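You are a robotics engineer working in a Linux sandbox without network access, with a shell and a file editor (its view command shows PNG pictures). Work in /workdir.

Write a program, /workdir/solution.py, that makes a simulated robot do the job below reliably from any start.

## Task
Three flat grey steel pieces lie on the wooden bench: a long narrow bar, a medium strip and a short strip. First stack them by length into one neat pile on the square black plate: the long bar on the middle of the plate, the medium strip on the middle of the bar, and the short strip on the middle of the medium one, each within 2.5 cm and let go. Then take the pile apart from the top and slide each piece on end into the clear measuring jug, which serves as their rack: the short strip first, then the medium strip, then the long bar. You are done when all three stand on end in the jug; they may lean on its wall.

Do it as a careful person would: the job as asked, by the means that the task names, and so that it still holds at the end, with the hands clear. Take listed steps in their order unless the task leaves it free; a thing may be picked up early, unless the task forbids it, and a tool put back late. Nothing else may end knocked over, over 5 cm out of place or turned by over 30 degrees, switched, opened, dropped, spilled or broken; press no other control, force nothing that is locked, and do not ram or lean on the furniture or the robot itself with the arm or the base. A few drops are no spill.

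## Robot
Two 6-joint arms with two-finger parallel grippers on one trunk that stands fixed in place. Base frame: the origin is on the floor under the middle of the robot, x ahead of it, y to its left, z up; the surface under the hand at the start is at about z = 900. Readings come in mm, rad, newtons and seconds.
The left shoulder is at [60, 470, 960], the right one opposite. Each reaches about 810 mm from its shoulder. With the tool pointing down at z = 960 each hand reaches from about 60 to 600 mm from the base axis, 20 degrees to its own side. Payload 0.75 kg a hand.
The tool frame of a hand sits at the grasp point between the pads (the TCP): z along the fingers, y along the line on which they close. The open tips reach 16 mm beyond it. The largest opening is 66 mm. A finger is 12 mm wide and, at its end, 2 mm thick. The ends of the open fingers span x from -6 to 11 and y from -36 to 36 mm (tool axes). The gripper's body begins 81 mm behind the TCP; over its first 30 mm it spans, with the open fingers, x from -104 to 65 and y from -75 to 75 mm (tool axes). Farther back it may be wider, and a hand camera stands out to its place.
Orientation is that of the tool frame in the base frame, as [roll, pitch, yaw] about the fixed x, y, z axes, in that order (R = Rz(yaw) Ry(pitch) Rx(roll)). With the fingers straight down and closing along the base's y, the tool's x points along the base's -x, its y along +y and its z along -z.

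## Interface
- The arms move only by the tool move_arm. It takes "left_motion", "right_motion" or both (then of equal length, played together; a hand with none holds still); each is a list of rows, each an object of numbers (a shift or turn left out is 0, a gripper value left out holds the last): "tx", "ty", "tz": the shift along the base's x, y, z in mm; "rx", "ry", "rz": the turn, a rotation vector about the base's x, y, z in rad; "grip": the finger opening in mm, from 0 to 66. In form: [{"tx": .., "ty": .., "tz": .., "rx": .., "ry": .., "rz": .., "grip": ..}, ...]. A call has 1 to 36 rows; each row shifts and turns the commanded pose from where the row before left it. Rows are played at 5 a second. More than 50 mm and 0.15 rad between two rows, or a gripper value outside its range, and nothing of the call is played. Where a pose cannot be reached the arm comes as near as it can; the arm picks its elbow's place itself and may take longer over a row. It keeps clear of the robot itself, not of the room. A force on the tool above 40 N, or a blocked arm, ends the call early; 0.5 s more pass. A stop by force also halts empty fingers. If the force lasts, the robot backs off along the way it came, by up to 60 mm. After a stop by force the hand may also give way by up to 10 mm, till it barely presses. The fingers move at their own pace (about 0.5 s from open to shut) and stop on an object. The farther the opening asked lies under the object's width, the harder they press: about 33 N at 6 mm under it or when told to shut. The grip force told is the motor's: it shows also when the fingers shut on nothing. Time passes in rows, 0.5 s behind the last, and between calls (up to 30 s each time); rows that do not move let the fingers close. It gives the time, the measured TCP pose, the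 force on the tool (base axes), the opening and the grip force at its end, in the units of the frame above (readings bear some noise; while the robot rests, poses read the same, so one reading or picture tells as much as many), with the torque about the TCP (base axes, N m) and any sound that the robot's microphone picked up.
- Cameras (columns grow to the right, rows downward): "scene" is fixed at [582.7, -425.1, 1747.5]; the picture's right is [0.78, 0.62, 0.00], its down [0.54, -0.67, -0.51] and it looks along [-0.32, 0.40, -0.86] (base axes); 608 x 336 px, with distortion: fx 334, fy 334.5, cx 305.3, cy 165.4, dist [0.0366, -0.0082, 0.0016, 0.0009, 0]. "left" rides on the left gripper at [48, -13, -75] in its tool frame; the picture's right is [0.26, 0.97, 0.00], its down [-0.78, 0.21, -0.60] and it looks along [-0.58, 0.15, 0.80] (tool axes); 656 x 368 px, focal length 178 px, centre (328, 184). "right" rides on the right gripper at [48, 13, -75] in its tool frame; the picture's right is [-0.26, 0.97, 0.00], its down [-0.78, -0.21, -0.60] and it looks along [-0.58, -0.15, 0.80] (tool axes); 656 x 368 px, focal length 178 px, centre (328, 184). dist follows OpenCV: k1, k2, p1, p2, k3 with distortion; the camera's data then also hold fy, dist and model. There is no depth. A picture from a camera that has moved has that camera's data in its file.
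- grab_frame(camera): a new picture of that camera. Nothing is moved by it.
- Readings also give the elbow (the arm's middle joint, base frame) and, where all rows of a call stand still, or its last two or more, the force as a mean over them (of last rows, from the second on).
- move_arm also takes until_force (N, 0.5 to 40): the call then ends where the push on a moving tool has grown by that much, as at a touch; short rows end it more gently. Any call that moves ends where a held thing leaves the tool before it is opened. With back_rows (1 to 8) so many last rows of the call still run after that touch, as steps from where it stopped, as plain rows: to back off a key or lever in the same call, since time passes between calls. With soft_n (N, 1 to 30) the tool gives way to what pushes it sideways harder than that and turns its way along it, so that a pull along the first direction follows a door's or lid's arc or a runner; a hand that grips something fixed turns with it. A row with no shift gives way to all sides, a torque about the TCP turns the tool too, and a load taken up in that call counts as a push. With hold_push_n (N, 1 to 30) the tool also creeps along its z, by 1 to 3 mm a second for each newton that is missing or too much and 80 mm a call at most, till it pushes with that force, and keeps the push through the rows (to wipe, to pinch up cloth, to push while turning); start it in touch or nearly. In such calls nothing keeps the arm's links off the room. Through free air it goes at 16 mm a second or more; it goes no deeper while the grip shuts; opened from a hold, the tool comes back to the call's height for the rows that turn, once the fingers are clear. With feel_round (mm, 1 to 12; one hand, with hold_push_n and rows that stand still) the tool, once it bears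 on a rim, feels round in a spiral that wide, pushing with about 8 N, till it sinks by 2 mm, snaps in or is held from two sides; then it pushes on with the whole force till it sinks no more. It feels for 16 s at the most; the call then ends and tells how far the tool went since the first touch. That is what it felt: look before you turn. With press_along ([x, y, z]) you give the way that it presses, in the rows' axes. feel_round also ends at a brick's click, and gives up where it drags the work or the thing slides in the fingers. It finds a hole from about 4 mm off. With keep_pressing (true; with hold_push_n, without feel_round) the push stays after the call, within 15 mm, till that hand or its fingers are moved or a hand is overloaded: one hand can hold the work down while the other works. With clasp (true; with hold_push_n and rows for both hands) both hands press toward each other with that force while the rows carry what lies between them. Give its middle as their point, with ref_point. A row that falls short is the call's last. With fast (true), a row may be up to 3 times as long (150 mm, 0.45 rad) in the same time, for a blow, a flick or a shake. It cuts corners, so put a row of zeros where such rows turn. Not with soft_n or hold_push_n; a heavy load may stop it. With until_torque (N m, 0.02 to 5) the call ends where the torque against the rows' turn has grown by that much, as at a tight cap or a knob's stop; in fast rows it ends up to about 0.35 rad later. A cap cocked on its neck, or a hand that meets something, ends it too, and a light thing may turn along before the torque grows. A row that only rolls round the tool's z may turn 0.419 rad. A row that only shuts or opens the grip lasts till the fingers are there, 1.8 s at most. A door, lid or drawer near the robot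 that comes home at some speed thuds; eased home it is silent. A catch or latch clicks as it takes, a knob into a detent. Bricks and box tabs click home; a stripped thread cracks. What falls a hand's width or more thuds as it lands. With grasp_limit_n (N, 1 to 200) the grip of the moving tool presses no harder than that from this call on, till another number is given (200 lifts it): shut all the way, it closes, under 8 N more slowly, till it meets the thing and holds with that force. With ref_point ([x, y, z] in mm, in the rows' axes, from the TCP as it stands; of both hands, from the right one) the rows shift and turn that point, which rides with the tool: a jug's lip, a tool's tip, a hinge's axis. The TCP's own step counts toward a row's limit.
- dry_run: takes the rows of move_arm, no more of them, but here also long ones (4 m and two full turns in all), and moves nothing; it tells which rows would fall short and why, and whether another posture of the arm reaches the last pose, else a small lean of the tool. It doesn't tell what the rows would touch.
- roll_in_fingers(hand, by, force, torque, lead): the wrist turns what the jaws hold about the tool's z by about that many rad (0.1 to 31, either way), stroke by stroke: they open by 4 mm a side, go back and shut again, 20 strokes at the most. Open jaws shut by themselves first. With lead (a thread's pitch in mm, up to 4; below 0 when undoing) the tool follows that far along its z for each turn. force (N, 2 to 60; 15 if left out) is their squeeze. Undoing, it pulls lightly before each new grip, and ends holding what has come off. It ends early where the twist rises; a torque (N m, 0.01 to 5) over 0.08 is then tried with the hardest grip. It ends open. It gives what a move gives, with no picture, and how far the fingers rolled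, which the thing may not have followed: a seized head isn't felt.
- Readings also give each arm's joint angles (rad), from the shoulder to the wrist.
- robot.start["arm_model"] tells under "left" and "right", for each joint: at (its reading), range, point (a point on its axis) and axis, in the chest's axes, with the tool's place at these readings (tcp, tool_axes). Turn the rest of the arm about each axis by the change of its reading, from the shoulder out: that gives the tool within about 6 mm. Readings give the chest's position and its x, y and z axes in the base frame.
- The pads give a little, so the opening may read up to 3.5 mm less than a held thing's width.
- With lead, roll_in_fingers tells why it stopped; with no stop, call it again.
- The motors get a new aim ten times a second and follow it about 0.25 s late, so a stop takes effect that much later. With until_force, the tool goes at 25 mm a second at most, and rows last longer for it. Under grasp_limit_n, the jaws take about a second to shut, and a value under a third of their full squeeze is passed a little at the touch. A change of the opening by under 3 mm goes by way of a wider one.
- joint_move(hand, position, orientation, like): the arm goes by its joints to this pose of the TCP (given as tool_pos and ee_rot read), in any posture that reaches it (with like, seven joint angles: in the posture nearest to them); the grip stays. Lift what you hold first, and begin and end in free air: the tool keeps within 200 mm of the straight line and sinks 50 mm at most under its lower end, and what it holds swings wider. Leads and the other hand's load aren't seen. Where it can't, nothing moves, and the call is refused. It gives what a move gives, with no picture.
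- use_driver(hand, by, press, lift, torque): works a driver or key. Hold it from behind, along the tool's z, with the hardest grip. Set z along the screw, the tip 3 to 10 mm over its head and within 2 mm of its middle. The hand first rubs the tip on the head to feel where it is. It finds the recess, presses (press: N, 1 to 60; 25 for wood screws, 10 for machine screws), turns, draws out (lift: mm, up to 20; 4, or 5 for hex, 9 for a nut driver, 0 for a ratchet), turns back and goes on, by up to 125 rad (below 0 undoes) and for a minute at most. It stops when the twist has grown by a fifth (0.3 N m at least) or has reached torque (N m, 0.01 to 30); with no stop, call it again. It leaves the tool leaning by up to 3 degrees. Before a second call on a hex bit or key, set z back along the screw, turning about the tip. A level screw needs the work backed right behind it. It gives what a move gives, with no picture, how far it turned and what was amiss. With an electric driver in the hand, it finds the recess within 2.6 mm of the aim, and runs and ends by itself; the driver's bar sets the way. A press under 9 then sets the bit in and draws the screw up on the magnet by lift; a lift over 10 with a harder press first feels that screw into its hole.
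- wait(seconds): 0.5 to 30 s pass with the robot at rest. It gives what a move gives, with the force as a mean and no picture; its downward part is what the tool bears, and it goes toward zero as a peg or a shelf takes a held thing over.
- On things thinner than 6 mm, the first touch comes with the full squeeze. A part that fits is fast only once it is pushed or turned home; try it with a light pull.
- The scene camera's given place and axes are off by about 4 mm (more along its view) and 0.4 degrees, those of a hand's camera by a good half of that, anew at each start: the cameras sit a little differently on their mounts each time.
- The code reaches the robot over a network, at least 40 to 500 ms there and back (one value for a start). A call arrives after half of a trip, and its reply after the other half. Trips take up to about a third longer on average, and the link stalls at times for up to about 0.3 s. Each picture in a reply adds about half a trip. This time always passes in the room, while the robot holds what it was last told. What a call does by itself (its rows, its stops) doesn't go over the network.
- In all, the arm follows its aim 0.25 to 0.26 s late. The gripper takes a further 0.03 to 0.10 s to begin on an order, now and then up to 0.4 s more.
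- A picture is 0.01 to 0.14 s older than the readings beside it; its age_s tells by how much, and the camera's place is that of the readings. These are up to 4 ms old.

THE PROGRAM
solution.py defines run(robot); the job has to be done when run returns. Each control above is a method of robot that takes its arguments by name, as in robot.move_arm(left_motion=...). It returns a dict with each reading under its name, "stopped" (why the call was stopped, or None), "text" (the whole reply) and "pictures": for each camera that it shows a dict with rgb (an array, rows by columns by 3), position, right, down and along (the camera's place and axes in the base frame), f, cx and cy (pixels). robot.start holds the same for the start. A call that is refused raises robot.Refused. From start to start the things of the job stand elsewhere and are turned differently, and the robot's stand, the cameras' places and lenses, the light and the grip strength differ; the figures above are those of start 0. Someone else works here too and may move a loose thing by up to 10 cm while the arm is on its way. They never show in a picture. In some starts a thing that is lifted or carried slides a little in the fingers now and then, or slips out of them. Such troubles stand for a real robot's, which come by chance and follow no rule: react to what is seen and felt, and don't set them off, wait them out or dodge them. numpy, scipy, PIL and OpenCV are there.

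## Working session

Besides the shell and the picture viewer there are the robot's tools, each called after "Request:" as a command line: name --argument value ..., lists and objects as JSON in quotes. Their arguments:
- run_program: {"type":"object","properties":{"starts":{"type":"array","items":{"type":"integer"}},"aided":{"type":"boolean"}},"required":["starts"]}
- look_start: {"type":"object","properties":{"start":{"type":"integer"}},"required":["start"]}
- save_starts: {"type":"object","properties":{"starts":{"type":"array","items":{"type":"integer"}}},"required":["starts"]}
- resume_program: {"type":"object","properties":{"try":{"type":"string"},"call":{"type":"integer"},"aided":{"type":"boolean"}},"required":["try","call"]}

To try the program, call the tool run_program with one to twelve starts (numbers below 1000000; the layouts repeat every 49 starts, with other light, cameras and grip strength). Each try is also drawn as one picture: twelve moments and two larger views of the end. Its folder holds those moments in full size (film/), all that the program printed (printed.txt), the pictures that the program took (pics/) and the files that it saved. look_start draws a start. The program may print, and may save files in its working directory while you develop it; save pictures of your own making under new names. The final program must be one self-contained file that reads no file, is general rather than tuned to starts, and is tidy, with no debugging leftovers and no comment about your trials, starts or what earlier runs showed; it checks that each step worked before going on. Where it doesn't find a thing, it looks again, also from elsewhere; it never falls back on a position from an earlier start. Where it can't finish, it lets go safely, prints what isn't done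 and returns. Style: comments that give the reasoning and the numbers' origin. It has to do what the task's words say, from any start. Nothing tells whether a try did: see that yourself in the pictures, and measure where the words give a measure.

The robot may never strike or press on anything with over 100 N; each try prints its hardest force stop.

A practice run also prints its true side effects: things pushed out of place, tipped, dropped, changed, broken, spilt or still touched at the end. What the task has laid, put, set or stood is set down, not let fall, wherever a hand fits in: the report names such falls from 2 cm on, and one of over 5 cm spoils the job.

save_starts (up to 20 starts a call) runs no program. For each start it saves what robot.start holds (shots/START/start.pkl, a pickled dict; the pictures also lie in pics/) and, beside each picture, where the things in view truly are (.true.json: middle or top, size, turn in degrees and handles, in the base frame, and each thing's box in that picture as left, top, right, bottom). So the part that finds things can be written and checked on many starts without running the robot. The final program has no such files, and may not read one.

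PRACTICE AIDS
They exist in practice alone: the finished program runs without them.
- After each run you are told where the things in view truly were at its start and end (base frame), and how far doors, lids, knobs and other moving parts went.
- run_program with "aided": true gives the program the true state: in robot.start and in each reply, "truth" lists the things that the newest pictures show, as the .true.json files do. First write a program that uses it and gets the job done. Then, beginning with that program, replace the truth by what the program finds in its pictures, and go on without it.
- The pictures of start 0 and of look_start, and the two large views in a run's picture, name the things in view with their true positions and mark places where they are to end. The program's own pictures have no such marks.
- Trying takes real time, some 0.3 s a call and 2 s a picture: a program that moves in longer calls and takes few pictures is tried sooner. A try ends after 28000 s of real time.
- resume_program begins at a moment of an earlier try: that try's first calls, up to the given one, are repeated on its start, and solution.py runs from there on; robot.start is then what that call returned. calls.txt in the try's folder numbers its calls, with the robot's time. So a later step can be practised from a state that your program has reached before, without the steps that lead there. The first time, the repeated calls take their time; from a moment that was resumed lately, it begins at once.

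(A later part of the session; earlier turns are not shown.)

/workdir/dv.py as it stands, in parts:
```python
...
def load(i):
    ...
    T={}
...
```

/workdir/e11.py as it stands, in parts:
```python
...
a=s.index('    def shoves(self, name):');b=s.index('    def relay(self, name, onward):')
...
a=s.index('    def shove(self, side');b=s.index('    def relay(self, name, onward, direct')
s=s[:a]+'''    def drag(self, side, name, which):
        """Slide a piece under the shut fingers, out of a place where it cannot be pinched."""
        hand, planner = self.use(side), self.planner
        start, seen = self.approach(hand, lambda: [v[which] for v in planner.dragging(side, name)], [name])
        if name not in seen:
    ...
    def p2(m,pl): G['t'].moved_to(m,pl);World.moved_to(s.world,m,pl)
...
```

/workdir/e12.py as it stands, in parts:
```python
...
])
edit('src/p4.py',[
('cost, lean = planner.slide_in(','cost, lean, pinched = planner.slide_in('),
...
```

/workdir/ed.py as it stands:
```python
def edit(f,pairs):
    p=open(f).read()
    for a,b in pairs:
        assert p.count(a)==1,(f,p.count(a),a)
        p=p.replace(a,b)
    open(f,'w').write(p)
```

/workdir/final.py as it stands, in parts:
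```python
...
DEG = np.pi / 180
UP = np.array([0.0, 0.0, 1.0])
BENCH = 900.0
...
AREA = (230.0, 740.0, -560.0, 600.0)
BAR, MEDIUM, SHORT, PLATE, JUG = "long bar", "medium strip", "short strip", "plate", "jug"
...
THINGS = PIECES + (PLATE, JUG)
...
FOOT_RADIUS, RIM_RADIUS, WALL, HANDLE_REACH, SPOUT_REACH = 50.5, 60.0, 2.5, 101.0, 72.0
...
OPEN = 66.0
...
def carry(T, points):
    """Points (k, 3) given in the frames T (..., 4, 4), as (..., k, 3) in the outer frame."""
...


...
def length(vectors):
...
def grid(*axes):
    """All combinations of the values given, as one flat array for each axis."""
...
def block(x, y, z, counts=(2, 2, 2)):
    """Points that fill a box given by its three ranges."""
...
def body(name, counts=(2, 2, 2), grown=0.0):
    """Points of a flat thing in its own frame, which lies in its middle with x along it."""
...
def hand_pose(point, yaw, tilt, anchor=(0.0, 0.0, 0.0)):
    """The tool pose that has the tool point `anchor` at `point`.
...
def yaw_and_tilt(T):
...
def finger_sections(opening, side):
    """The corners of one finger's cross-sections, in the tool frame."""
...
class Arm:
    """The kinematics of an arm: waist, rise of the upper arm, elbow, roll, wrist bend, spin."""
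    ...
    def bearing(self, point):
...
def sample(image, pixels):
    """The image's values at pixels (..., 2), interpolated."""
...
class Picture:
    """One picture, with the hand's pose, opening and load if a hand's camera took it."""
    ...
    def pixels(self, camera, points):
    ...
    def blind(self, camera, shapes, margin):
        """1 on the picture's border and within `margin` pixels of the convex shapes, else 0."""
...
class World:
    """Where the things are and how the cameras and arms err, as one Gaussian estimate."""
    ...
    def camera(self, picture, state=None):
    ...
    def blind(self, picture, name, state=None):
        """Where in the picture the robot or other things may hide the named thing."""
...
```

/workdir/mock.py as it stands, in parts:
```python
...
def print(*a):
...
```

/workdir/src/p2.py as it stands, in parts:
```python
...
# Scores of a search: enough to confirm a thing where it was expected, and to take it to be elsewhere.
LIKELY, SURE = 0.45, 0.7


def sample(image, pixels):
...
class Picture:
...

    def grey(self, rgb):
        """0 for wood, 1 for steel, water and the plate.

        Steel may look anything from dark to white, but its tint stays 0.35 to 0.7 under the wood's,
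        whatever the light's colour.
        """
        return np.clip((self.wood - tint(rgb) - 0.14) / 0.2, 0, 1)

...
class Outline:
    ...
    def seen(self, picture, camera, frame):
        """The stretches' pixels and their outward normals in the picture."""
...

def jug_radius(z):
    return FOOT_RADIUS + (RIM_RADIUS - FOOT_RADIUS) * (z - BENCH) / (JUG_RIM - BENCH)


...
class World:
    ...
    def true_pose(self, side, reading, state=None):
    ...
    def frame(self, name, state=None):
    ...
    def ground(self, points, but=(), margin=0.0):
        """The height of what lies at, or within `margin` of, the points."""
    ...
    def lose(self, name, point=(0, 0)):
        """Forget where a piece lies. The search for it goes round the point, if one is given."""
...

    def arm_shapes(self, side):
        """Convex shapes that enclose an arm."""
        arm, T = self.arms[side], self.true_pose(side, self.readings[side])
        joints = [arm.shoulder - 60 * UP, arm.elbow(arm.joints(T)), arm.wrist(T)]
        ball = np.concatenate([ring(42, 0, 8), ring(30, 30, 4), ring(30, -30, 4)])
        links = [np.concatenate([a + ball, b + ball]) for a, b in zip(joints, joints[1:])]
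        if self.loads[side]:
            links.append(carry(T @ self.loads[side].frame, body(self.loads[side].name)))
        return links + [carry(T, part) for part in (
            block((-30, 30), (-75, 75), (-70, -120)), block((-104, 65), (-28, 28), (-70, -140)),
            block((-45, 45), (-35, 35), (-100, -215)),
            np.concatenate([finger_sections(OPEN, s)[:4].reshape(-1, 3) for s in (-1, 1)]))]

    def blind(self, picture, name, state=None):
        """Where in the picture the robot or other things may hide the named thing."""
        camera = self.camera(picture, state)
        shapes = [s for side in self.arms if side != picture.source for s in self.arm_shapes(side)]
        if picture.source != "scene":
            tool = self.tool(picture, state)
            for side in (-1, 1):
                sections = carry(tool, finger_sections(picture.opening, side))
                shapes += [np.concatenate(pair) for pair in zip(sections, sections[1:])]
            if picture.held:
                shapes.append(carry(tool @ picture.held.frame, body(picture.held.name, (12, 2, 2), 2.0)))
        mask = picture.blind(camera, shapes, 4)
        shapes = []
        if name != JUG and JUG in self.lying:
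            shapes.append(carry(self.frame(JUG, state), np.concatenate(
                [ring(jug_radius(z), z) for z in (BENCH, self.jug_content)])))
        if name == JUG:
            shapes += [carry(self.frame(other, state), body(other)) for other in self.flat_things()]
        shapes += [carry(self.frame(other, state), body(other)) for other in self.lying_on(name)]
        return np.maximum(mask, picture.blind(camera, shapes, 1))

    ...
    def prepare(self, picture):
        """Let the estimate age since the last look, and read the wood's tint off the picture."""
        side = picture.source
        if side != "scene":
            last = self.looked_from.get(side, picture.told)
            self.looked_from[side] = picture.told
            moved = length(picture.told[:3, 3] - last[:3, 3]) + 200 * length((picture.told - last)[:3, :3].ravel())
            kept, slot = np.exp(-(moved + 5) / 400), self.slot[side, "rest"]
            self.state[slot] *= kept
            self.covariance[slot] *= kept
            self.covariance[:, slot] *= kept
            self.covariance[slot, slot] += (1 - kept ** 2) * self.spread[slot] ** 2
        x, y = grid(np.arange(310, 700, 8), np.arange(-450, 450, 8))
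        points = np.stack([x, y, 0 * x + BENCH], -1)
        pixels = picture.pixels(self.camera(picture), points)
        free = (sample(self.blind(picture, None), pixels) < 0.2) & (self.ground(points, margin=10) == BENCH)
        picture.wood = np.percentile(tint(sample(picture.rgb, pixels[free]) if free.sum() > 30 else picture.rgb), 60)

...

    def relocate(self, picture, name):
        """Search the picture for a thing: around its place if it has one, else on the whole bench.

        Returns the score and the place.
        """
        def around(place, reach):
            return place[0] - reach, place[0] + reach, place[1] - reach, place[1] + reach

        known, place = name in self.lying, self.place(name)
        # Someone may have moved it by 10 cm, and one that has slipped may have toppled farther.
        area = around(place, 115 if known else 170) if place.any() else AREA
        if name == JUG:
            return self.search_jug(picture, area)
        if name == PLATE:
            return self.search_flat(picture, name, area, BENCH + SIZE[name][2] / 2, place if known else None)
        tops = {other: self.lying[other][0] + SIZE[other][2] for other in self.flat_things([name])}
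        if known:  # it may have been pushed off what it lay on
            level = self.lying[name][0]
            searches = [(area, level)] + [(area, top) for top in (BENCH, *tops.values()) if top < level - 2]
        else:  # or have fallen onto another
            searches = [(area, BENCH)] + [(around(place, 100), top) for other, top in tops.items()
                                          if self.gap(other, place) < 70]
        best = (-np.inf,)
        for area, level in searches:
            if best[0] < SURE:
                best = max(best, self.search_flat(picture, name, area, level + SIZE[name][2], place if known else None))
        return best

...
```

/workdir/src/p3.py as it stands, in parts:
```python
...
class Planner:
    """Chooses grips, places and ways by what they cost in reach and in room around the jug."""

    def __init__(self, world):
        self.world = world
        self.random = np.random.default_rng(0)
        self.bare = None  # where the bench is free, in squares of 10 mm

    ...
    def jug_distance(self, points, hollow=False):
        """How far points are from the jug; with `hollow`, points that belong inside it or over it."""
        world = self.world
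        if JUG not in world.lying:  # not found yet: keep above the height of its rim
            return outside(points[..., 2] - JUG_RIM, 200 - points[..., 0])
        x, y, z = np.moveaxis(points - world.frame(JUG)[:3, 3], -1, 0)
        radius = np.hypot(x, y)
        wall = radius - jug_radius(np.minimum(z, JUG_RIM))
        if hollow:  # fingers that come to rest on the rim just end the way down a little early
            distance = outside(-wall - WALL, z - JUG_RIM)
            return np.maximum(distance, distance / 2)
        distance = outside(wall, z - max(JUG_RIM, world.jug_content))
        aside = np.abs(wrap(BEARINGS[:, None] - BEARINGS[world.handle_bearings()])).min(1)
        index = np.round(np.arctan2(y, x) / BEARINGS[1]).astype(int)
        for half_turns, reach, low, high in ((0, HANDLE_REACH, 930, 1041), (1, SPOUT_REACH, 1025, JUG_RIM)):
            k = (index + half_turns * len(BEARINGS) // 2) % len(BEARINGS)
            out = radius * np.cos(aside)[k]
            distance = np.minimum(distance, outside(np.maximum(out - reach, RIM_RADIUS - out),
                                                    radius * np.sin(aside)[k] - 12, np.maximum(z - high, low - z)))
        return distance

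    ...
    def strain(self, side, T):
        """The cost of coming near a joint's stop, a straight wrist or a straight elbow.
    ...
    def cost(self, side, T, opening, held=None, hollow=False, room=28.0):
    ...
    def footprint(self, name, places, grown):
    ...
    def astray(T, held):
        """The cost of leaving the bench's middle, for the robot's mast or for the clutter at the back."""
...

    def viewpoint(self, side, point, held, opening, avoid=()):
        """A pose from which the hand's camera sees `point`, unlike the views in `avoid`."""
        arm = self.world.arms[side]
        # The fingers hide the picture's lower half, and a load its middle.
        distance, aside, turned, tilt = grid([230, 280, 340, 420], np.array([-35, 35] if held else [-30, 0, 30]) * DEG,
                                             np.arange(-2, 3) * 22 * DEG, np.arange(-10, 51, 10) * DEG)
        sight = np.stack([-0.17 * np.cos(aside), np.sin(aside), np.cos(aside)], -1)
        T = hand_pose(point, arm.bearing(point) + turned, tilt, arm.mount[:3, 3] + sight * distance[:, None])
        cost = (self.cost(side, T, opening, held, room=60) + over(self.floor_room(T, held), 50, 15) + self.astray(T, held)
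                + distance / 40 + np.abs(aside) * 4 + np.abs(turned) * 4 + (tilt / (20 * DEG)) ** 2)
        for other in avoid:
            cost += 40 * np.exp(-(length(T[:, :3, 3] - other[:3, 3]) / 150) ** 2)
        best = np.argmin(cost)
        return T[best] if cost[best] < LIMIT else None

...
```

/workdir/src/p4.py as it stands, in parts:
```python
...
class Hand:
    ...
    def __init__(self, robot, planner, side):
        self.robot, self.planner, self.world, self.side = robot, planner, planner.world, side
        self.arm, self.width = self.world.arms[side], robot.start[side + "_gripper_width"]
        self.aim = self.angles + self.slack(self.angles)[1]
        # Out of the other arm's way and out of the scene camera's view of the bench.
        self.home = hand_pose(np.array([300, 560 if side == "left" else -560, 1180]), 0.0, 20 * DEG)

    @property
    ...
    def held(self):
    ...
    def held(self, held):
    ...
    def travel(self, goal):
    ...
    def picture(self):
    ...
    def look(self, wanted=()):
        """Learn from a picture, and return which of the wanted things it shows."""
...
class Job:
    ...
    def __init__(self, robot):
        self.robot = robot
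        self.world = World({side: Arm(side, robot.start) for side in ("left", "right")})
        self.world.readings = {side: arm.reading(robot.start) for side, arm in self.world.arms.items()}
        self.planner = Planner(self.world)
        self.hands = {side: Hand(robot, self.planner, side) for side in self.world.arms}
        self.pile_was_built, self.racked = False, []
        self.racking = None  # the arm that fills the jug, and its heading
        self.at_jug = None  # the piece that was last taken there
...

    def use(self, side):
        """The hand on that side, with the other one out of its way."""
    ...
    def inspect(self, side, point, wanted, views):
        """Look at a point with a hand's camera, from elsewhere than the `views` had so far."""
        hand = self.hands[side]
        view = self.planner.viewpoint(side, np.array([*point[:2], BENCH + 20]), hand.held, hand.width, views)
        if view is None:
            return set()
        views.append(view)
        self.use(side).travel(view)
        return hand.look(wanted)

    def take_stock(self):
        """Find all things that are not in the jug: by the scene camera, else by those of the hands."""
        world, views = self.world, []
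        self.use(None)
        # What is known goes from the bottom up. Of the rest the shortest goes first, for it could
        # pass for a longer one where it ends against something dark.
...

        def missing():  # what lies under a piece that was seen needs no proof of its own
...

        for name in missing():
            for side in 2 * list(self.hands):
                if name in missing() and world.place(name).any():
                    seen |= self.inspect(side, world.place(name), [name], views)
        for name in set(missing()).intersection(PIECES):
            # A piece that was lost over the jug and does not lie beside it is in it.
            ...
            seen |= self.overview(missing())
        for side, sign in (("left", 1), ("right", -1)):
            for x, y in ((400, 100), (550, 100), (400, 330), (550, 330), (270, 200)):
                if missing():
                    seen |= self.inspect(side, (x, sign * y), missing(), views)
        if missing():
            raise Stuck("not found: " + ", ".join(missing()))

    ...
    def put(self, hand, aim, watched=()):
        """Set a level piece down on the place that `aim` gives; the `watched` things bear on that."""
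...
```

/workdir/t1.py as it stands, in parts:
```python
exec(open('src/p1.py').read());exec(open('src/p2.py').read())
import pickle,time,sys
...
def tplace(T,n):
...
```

```bash
cd /workdir; export OMP_NUM_THREADS=1; cat > t18.py <<'E'
exec(open('t1.py').read().split("if __name__")[0]);exec(open('src/p3.py').read())
x,y=grid(np.arange(290,621,15),np.arange(-470,471,15));P=np.stack([x,y,0*x+BENCH],-1)
homes=[(300,560,1180,0,20),(230,560,1150,28,0),(380,560,1180,15,20),(460,560,1180,13,30),(420,610,1180,21,30),(250,600,1150,35,0)]
for i in (3,28,38,45,46,47,61,64,72,34,85):
    s,T=load(i);w=World({h:Arm(h,s) for h in('left','right')});pic=Picture('scene',s['pictures']['scene']);cam=w.camera(pic);px=pic.pixels(cam,P);o=[];st=[]
    for h in homes:
        w.readings={sd:hand_pose(np.array([h[0],h[1]*g,h[2]]),h[3]*g*DEG,h[4]*DEG) for sd,g in(('left',1),('right',-1))}
        o.append((sample(w.blind(pic,None),px)>.2).mean()*100);st.append(Planner(w).strain('left',w.readings['left']))
    print(i,cam[:3,3].round(),'out %.0f'%((sample(pic.blind(None,[],0),px)>.2).mean()*100),np.round(o))
print(st)
pl=np.array([[tplace(load(i)[1],n) for n in THINGS] for i in range(49)])
for k,n in enumerate(THINGS): print(n,pl[:,k,:2].min(0),pl[:,k,:2].max(0))
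E
python t18.py
```

```text
3 [ 474.  912. 2034.] out 0 [ 3.  0. 11. 19. 10.  0.]
28 [ 474.  959. 1764.] out 2 [ 4.  2. 18. 35. 21.  3.]
38 [-356. -379. 1490.] out 0 [8. 9. 2. 1. 2. 6.]
45 [ 469.  910. 1901.] out 1 [ 3.  1. 14. 24. 13.  1.]
46 [-136.  433. 1747.] out 0 [0. 0. 1. 1. 0. 0.]
47 [ 206.  413. 1883.] out 0 [0. 0. 0. 0. 0. 0.]
61 [ 388. -807. 1874.] out 0 [ 5.  1. 15. 24. 12.  0.]
64 [  387. -1120.  2103.] out 0 [ 6.  2. 19. 28. 21.  3.]
72 [ 394.  847. 2037.] out 0 [ 4.  1. 12. 19.  9.  0.]
34 [ 271.  478. 1837.] out 2 [2. 2. 2. 2. 2. 2.]
85 [ 210.  556. 1662.] out 16 [16. 16. 16. 16. 16. 16.]
[np.float64(0.0), np.float64(0.0), np.float64(0.0), np.float64(0.0), np.float64(0.0), np.float64(0.0)]
long bar [ 335. -369.] [640. -10.]
medium strip [ 318. -441.] [ 562. -107.]
short strip [301. 171.] [607. 481.]
plate [ 316. -218.] [612. 143.]
jug [310.8  16.2] [610.3 327.4]
```

```bash
cd /workdir; export OMP_NUM_THREADS=1; mkdir -p bak/c7; cp src/*.py bak/c7/; cat > e13.py <<'E'
from ed import edit
edit('src/p2.py',[
('''    def arm_shapes(self, side):
        """Convex shapes that enclose an arm."""
        arm, T = self.arms[side], self.true_pose(side, self.readings[side])
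''','''    def arm_shapes(self, side, T):
        """Convex shapes that enclose an arm whose hand is at T."""
        arm = self.arms[side]
'''),
('''        shapes = [s for side in self.arms if side != picture.source for s in self.arm_shapes(side)]
''','''        shapes = [shape for side, reading in self.readings.items() if side != picture.source
                  for shape in self.arm_shapes(side, self.true_pose(side, reading))]
'''),
('''        x, y = grid(np.arange(310, 700, 8), np.arange(-450, 450, 8))
        points = np.stack([x, y, 0 * x + BENCH], -1)
        pixels = picture.pixels(self.camera(picture), points)
        free = (sample(self.blind(picture, None), pixels) < 0.2) & (self.ground(points, margin=10) == BENCH)
''','''        pixels = picture.pixels(self.camera(picture), WORKTOP)
        free = (sample(self.blind(picture, None), pixels) < 0.2) & (self.ground(WORKTOP, margin=10) == BENCH)
'''),
('''LIKELY, SURE = 0.45, 0.7
''','''LIKELY, SURE = 0.45, 0.7
WORKTOP = block((310, 694), (-450, 450), (BENCH, BENCH), (49, 113, 1))  # points all over the bench's middle
'''),
])
edit('src/p3.py',[
('''    def viewpoint(self, side, point, held, opening, avoid=()):
        """A pose from which the hand's camera sees `point`, unlike the views in `avoid`."""
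''','''    def home(self, side, picture):
        """A pose out of the other arm's way, in which this arm hides little from the scene camera."""
        points = np.array([[x, 560 if side == "left" else -560, 1180] for x in (300, 230, 380, 460)], float)
        poses = hand_pose(points, self.world.arms[side].bearing(points), (points[:, 0] - 210) / 8 * DEG)
        pixels = picture.pixels(picture.told, WORKTOP)
        return min(poses, key=lambda T: sample(picture.blind(picture.told, self.world.arm_shapes(side, T), 4), pixels).sum())

    def viewpoint(self, side, point, held, opening, avoid, best_distance):
        """A pose from which the hand's camera sees `point`, unlike the views in `avoid`."""
'''),
('''                + distance / 40 + np.abs(aside) * 4''','''                + np.abs(distance - best_distance) / 20 + np.abs(aside) * 4'''),
])
edit('src/p4.py',[
('''        # Out of the other arm's way and out of the scene camera's view of the bench.
        self.home = hand_pose(np.array([300, 560 if side == "left" else -560, 1180]), 0.0, 20 * DEG)
''','''        self.home = planner.home(side, Picture("scene", robot.start["pictures"]["scene"]))
'''),
('''        hand = self.hands[side]
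        view = self.planner.viewpoint(side, np.array([*point[:2], BENCH + 20]), hand.held, hand.width, views)
''','''        hand = self.hands[side]
        # A search needs a wide view; a known thing is measured better from close by.
        distance = 230 if set(wanted) <= set(self.world.lying) else 420
        view = self.planner.viewpoint(side, np.array([*point[:2], BENCH + 20]), hand.held, hand.width, views, distance)
'''),
])
E
python e13.py
cat > t19.py <<'E'
exec(open('t1.py').read().split("if __name__")[0]);exec(open('src/p3.py').read())
import itertools
s,T=load(38);w=World({h:Arm(h,s) for h in('left','right')});w.put(JUG,tplace(T,JUG)*0+[2000,0,0]);w.handle_votes[0]=20;p=Planner(w)
w.readings={h:p.home(h,Picture('scene',s['pictures']['scene'])) for h in w.arms}
pl=np.stack(grid(np.arange(280,681,20),np.arange(-500,501,20),np.arange(0,180,30)*DEG),-1)
def cover(pts,dist,use_avoid=True,pr=False):
    ok={n:np.zeros(len(pl),bool) for n in (BAR,MEDIUM)};views=[]
    for side,g in(('left',1),('right',-1)):
        for x,y in pts:
            v=p.viewpoint(side,np.array([x,g*y,920.]),None,66,views if use_avoid else [],dist)
            if v is None: print('none',x,y);continue
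            views.append(v);pic=Picture(side,s['pictures'][side]);pic.told=v@w.arms[side].mount;cam=w.camera(pic);b=w.blind(pic,None)
            if pr: print(side,x,y,v[:3,3].round(),np.round(np.array(yaw_and_tilt(v))/DEG),length(cam[:3,3]-[x,g*y,920]).round())
            for n in ok:
                P=p.footprint(n,pl,6.)+UP*905;d=length(P-cam[:3,3]);gr=d/178*np.sqrt(d/(cam[2,3]-905))*np.clip((P-cam[:3,3])@cam[:3,2]/d,0,1)
                ok[n]|=(sample(b,pic.pixels(cam,P))<.2).all(-1)&(gr.max(-1)<3.2)
    return ok
for pts,dist in [([(400,100),(550,100),(400,330),(550,330),(270,200)],230),([(400,100),(550,100),(400,330),(550,330),(270,200)],420),(list(itertools.product((300,430,560),(110,370))),420),(list(itertools.product((280,380,480,600),(110,370))),420),(list(itertools.product((280,380,480,600),(110,370))),340)]:
  for av in (True,False):
    ok=cover(pts,dist,av,pr=len(pts)==8 and dist==420 and av);print(len(pts),dist,av,{n:round(v.mean(),3) for n,v in ok.items()})
    if len(pts)==8 and dist==420 and av:
        for r in ok[BAR].reshape(21,51,6).sum(-1)[::2]: print(''.join(str(k) if k<6 else '.' for k in r))
E
python t19.py
```

```text
5 230 True {'long bar': np.float64(0.368), 'medium strip': np.float64(0.492)}
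5 230 False {'long bar': np.float64(0.479), 'medium strip': np.float64(0.59)}
5 420 True {'long bar': np.float64(0.398), 'medium strip': np.float64(0.572)}
5 420 False {'long bar': np.float64(0.541), 'medium strip': np.float64(0.73)}
6 420 True {'long bar': np.float64(0.465), 'medium strip': np.float64(0.661)}
6 420 False {'long bar': np.float64(0.537), 'medium strip': np.float64(0.762)}
left 280 110 [ 219.  236. 1236.] [-59.  20.] 426.0
left 280 370 [ 315.  599. 1201.] [-24.  10.] 425.0
left 380 110 [ 443.  375. 1163.] [-48.  30.] 425.0
left 380 370 [ 102.  251. 1095.] [-17.  50.] 425.0
left 480 110 [ 232.  -14. 1132.] [-19.  40.] 425.0
left 480 370 [ 543.  611. 1059.] [-57.  50.] 344.0
left 600 110 [ 523.  177. 1097.] [-34.  30.] 284.0
left 600 370 [ 285.  429. 1095.] [33. 50.] 425.0
right 280 110 [ 411. -323. 1185.] [59. 20.] 425.0
right 280 370 [ 313. -600. 1201.] [24. 10.] 425.0
right 380 110 [ 135. -246. 1122.] [26. 50.] 426.0
right 380 370 [ 465. -679. 1093.] [61. 50.] 425.0
right 480 110 [ 572. -417. 1093.] [63. 50.] 425.0
right 480 370 [ 437. -162. 1085.] [-31.  40.] 344.0
right 600 110 [ 657. -253. 1009.] [56. 50.] 232.0
right 600 370 [ 285. -428. 1093.] [-34.  50.] 425.0
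8 420 True {'long bar': np.float64(0.526), 'medium strip': np.float64(0.733)}
1111112222222223332234454454455.4444433333333332222
222333333232222223333344421122234.44444333333333322
55543333442222233334433123332233344.443331122233344
455554555222244445..54333344444344444.4422200001235
433545.53223224455443232222244444434444.44222000123
34333334..44.5..54211100011111333433333335542221122
344320244.......4533322210110000222453332234.434321
22223332......4442232243333332110022234.333244.4330
1112335...5.45.53320123555443322222212234..44433232
02224...4322335444332222232235..444322223335..33333
224...432322322223544431000112334.....444422333..43
8 420 False {'long bar': np.float64(0.651), 'medium strip': np.float64(0.871)}
8 340 True {'long bar': np.float64(0.619), 'medium strip': np.float64(0.778)}
8 340 False {'long bar': np.float64(0.839), 'medium strip': np.float64(0.954)}
```

```bash
cd /workdir; export OMP_NUM_THREADS=1; cp bak/c7/p[234].py src/; cat > e13.py <<'E'
from ed import edit
edit('src/p2.py',[
('''    def arm_shapes(self, side):
        """Convex shapes that enclose an arm."""
        arm, T = self.arms[side], self.true_pose(side, self.readings[side])
''','''    def arm_shapes(self, side, T):
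        """Convex shapes that enclose an arm whose hand is at T."""
        arm = self.arms[side]
'''),
('''        shapes = [s for side in self.arms if side != picture.source for s in self.arm_shapes(side)]
        if picture.source != "scene":
            tool = self.tool(picture, state)
            for side in (-1, 1):
                sections = carry(tool, finger_sections(picture.opening, side))
                shapes += [np.concatenate(pair) for pair in zip(sections, sections[1:])]
            if picture.held:
                shapes.append(carry(tool @ picture.held.frame, body(picture.held.name, (12, 2, 2), 2.0)))
''','''        shapes = [shape for side, reading in self.readings.items() if side != picture.source
                  for shape in self.arm_shapes(side, self.true_pose(side, reading))]
        if picture.source != "scene":
            tool = self.tool(picture, state)
            shapes += [carry(tool, shape) for shape in picture.foreground()]
'''),
('''    def grey(self, rgb):
''','''    def foreground(self):
        """Convex shapes of the fingers and their load, in the tool frame."""
        fingers = [finger_sections(self.opening, side) for side in (-1, 1)]
        shapes = [np.concatenate(pair) for sections in fingers for pair in zip(sections, sections[1:])]
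        return shapes + ([carry(self.held.frame, body(self.held.name, (12, 2, 2), 2.0))] if self.held else [])

    def grey(self, rgb):
'''),
('''        x, y = grid(np.arange(310, 700, 8), np.arange(-450, 450, 8))
        points = np.stack([x, y, 0 * x + BENCH], -1)
        pixels = picture.pixels(self.camera(picture), points)
        free = (sample(self.blind(picture, None), pixels) < 0.2) & (self.ground(points, margin=10) == BENCH)
''','''        pixels = picture.pixels(self.camera(picture), WORKTOP)
        free = (sample(self.blind(picture, None), pixels) < 0.2) & (self.ground(WORKTOP, margin=10) == BENCH)
'''),
('''LIKELY, SURE = 0.45, 0.7
''','''LIKELY, SURE = 0.45, 0.7
WORKTOP = block((310, 694), (-450, 450), (BENCH, BENCH), (49, 113, 1))  # points all over the bench's middle
'''),
('''    def relocate(self, picture, name):
        """Search the picture for a thing: around its place if it has one, else on the whole bench.

        Returns the score and the place.
        """
        def around(place, reach):
            return place[0] - reach, place[0] + reach, place[1] - reach, place[1] + reach

        known, place = name in self.lying, self.place(name)
        # Someone may have moved it by 10 cm, and one that has slipped may have toppled farther.
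        area = around(place, 115 if known else 170) if place.any() else AREA
''','''    def whereabouts(self, name):
        """The area in which a thing is searched for: around its place if it has one, else the whole bench."""
        # Someone may have moved it by 10 cm, and one that has slipped may have toppled farther.
        return around(self.place(name), 115 if name in self.lying else 170) if self.place(name).any() else AREA

    def relocate(self, picture, name):
        """Search the picture for a thing, and return the best score and place."""
        known, place, area = name in self.lying, self.place(name), self.whereabouts(name)
'''),
('''def jug_radius(z):
''','''def around(place, reach):
    return place[0] - reach, place[0] + reach, place[1] - reach, place[1] + reach


def jug_radius(z):
'''),
])
edit('src/p3.py',[
('''    def __init__(self, world):
        self.world = world
''','''    def __init__(self, world, pictures):
        self.world = world
        self.lenses = {source: Picture(source, data) for source, data in pictures.items()}
'''),
('''    def viewpoint(self, side, point, held, opening, avoid=()):
''','''    def home(self, side):
        """A pose out of the other arm's way, in which this arm hides little from the scene camera."""
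        world, scene = self.world, self.lenses["scene"]
        points = np.array([[x, 560 if side == "left" else -560, 1180] for x in (300, 230, 380, 460)], float)
        poses = hand_pose(points, world.arms[side].bearing(points), (points[:, 0] - 210) / 8 * DEG)
        pixels = scene.pixels(scene.told, WORKTOP)
        return min(poses, key=lambda T: sample(scene.blind(scene.told, world.arm_shapes(side, T), 4), pixels).sum())

    def lookouts(self, name):
        """Arms and poses from which the hands' cameras search a thing's whereabouts, the most telling first."""
        world = self.world
        x0, x1, y0, y1 = world.whereabouts(name)
        places = [x0, y0, 0] + self.random.beta([2, 2, 1], [2, 2, 1], (400, 3)) * [x1 - x0, y1 - y0, np.pi]
        places = places[self.jug_distance(places * [1, 1, 0] + UP * (BENCH + 20)) > 0] if JUG in world.lying else places
        points = self.footprint(PLATE if name == JUG else name, places, 6.0)[:, ::2] + UP * BENCH
        x, y, z, turned, tilt = grid(np.arange(200, 601, 80), np.arange(-540, 541, 90), [1050, 1130, 1210],
                                     np.array([-35, 0, 35]) * DEG, np.array([-10, 10, 30]) * DEG)
        views, shown = [], []
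        for side, arm in world.arms.items():
            lens, tips = self.lenses[side], np.stack([x, y, z], -1)
            blind = lens.blind(arm.mount, lens.foreground(), 8)
            poses = hand_pose(tips, arm.bearing(tips) + turned, tilt)
            for T in poses[self.cost(side, poses, OPEN, room=60) + self.astray(poses, None) < 10]:
                camera = T @ arm.mount
                rays = camera[:3, 3] - points
                # Near and steep enough for some 3 mm a pixel, and not behind the jug's water.
                clear = ((rays ** 2).sum(-1) < 620 * rays[..., 2]) & (sample(blind, lens.pixels(camera, points)) < 0.2)
                if name != JUG:
                    clear &= length((points + rays * 50 / rays[..., 2:] - world.place(JUG))[..., :2]) > RIM_RADIUS
                views.append((side, T))
                shown.append(clear.all(-1))
        shown = np.array(shown)
        while shown.size and shown.sum(1).max() > 4:
            best = np.argmax(shown.sum(1))
            shown = shown[:, ~shown[best]]
            yield views[best]

    def viewpoint(self, side, point, held, opening, avoid=()):
'''),
])
edit('src/p4.py',[
('''        # Out of the other arm's way and out of the scene camera's view of the bench.
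        self.home = hand_pose(np.array([300, 560 if side == "left" else -560, 1180]), 0.0, 20 * DEG)
''','''        self.home = planner.home(side)
'''),
('''Planner(self.world)''','''Planner(self.world, robot.start["pictures"])'''),
('''        world, views = self.world, []
        self.use(None)
        # What is known''','''        world = self.world
        self.use(None)
        # What is known'''),
('''        for name in missing():
            for side in 2 * list(self.hands):
                if name in missing() and world.place(name).any():
                    seen |= self.inspect(side, world.place(name), [name], views)
''','''        def search(name):
            for side, view in self.planner.lookouts(name) if name in missing() else ():
                self.use(side).travel(view)
                seen.update(self.hands[side].look(missing()))
                if name not in missing():
                    break

        for name in missing():
            if world.place(name).any():
                search(name)
'''),
('''        for side, sign in (("left", 1), ("right", -1)):
            for x, y in ((400, 100), (550, 100), (400, 330), (550, 330), (270, 200)):
                if missing():
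                    seen |= self.inspect(side, (x, sign * y), missing(), views)
''','''        for name in missing():
            search(name)
'''),
])
E
python e13.py
cat > t19.py <<'E'
exec(open('t1.py').read().split("if __name__")[0]);exec(open('src/p3.py').read())
for i in (38,5):
  s,T=load(i);w=World({h:Arm(h,s) for h in('left','right')});p=Planner(w,s['pictures'])
  w.readings={h:p.home(h) for h in w.arms};print([v[:3,3] for v in w.readings.values()])
  def go(n,txt):
    t0=time.time();v=list(p.lookouts(n));print(txt,n,len(v),'%.1fs'%(time.time()-t0),' '.join('%s(%d %d %d|%d %d)'%(a[0],*b[:3,3],*(np.array(yaw_and_tilt(b))/DEG)) for a,b in v[:8]))
    return v
  go(JUG,'nojug');go(MEDIUM,'nojug')
  w.put(JUG,tplace(T,JUG));w.handle_votes[0]=20
  V=go(BAR,'all');go(MEDIUM,'all')
  pl=np.stack(grid(np.arange(280,681,20),np.arange(-500,501,20),np.arange(0,180,30)*DEG),-1);ok=np.zeros(len(pl),bool)
  for side,v in V:
    pic=Picture(side,s['pictures'][side]);pic.told=v@w.arms[side].mount;cam=w.camera(pic);b=w.blind(pic,None)
    P=p.footprint(BAR,pl,3.)+UP*905;d=length(P-cam[:3,3]);gr=d/178*np.sqrt(d/(cam[2,3]-905))*np.clip((P-cam[:3,3])@cam[:3,2]/d,0,1)
    ok|=(sample(b,pic.pixels(cam,P))<.2).all(-1)&(gr.max(-1)<3.2)
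  print(ok.mean(),tplace(T,JUG))
  for r in ok.reshape(21,51,6).sum(-1)[::2]: print(''.join(str(k) if k<6 else '.' for k in r))
  w.lose(SHORT,tplace(T,JUG));go(SHORT,'atjug');w.lose(BAR,tplace(T,BAR));go(BAR,'lost');w.put(MEDIUM,tplace(T,MEDIUM));go(MEDIUM,'known');go(JUG,'known')
E
python t19.py
```

```text
[array([ 300.,  560., 1180.]), array([ 460., -560., 1180.])]
nojug jug 21 0.4s l(360 180 1130|-79 10) r(360 -270 1210|68 10) l(360 270 1210|1 10) l(280 180 1210|-17 10) r(280 -180 1210|87 10) l(440 270 1130|-27 10) l(280 450 1210|-40 10) r(280 -270 1210|7 10)
nojug medium strip 19 0.7s l(360 180 1130|-79 10) r(360 -270 1210|33 10) l(360 360 1210|-55 10) r(280 -90 1130|94 10) r(280 -270 1210|42 10) l(440 180 1130|-72 29) r(440 -270 1130|62 10) l(280 450 1210|-40 10)
all long bar 26 1.2s l(360 270 1130|-33 -10) r(280 -180 1210|17 10) l(440 270 1130|-27 10) r(440 -270 1130|-7 10) r(440 -270 1130|27 10) l(280 180 1130|-17 10) l(440 450 1210|-3 10) l(440 90 1130|-45 29)
all medium strip 21 1.4s l(360 270 1210|-68 10) r(360 -270 1210|33 10) r(440 -180 1050|72 29) l(280 270 1210|-7 10) r(520 -90 1050|39 29) r(280 -360 1210|26 10) l(520 180 1050|2 29) r(440 -270 1130|62 10)
0.82057267351385 [366.1  24.7   0.6]
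2222224445455.......4443323222222233333333333334433
34444..............443220000011111145.445435...5544
..................5422200000001334555.............4
..........55.......4431000000023444...5555.55......
55555..............543200000234445......54555......
.55..................442221343444........4555......
.................5......4354345.55.................
...............................55..................
.......54..........5.....5...........5...........55
..............54.....444434445.....545....555.5..55
...555...5.......55543322233223445......5.433343444
atjug short strip 11 0.9s r(280 -180 1130|87 29) l(280 180 1050|-87 29) r(200 -90 1130|69 10) r(440 -180 1130|72 29) l(360 180 1130|-79 10) l(440 180 1050|-72 29) l(200 90 1050|-34 29) r(360 -180 1050|79 29)
lost long bar 10 1.3s r(360 -360 1210|20 10) r(280 -450 1210|40 10) r(440 -360 1130|51 10) r(440 -360 1130|16 10) r(280 -360 1210|-8 10) r(440 -360 1130|-18 10) r(360 -270 1130|33 -10) r(440 -450 1130|-32 -10)
known medium strip 3 1.5s r(280 -450 1210|40 10) r(360 -360 1210|-14 10) r(360 -450 1130|-31 -10)
known jug 10 0.8s l(280 180 1210|-87 10) r(280 -90 1130|94 10) l(280 90 1130|-94 10) r(280 -90 1130|59 10) l(280 90 1130|-24 10) r(360 -90 1050|86 29) l(360 90 1130|-86 29) l(360 180 1050|-79 29)
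[array([ 300.,  560., 1180.]), array([ 300., -560., 1180.])]
nojug jug 22 0.7s r(360 -270 1210|68 10) l(360 270 1210|1 10) l(280 180 1210|-17 10) l(360 180 1130|-79 10) r(280 -180 1210|87 10) l(440 270 1130|-27 10) l(280 450 1210|-40 10) r(280 -270 1210|7 10)
nojug medium strip 19 0.9s l(360 180 1130|-79 10) r(360 -270 1210|68 10) l(360 360 1210|-55 10) r(280 -360 1210|61 10) r(280 -90 1130|94 10) l(440 180 1130|-72 29) r(520 -270 1130|58 29) l(280 450 1210|-40 10)
all long bar 20 1.5s r(280 -180 1210|17 10) r(440 -270 1130|27 10) l(440 450 1210|-3 10) l(360 360 1130|-55 -10) r(440 -270 1050|62 -10) l(440 90 1130|-45 29) l(440 270 1130|-62 10) r(360 -360 1130|55 -10)
all medium strip 23 1.4s r(360 -270 1210|33 10) l(360 360 1210|-55 10) r(280 -90 1130|94 10) r(440 -90 1050|45 29) l(280 450 1210|-40 10) l(440 180 1130|-72 29) r(520 -180 1130|32 29) r(280 -360 1210|26 10)
0.7821350762527233 [368.  193.2   0.3]
....53444554554455553455455554433223222244333221111
.444444...345.......5545...443310000001224445444333
...................55......44220000000003345...5554
.......5..55...............43320000000013445...5.44
554443455.555.....5.55.....54220000012223355.5.5555
544434455555.................43322223334454554545..
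4555.............5.............5334444.............
...5.......445.................5545555.............
43235.....55.....5..................55.....54443335
234545445445..55.....54455........5444545...5444554
3554433235444......44333345.555544....443244..44221
atjug short strip 9 0.9s r(280 0 1050|99 29) l(200 270 1050|-55 29) l(360 360 1130|-55 -10) r(360 0 1050|92 29) l(360 360 1050|-55 29) l(200 90 1130|-34 10) l(280 360 1050|-61 29) l(440 270 1130|-62 10)
lost long bar 10 1.3s r(280 -180 1210|17 10) r(360 -270 1210|68 10) r(280 -180 1130|52 -10) r(360 -180 1130|79 10) r(280 -270 1130|7 -10) r(360 -180 1130|44 10) r(440 -270 1050|27 -10) r(200 -270 1130|55 -10)
known medium strip 4 1.3s r(360 -270 1210|33 10) r(440 -270 1050|27 29) r(360 -270 1130|68 -10) r(440 -270 1050|-7 29)
known jug 5 0.6s l(280 180 1210|-52 10) l(280 270 1210|-42 10) l(360 180 1130|-44 10) l(200 180 1210|-29 10) l(360 270 1210|-68 10)
```

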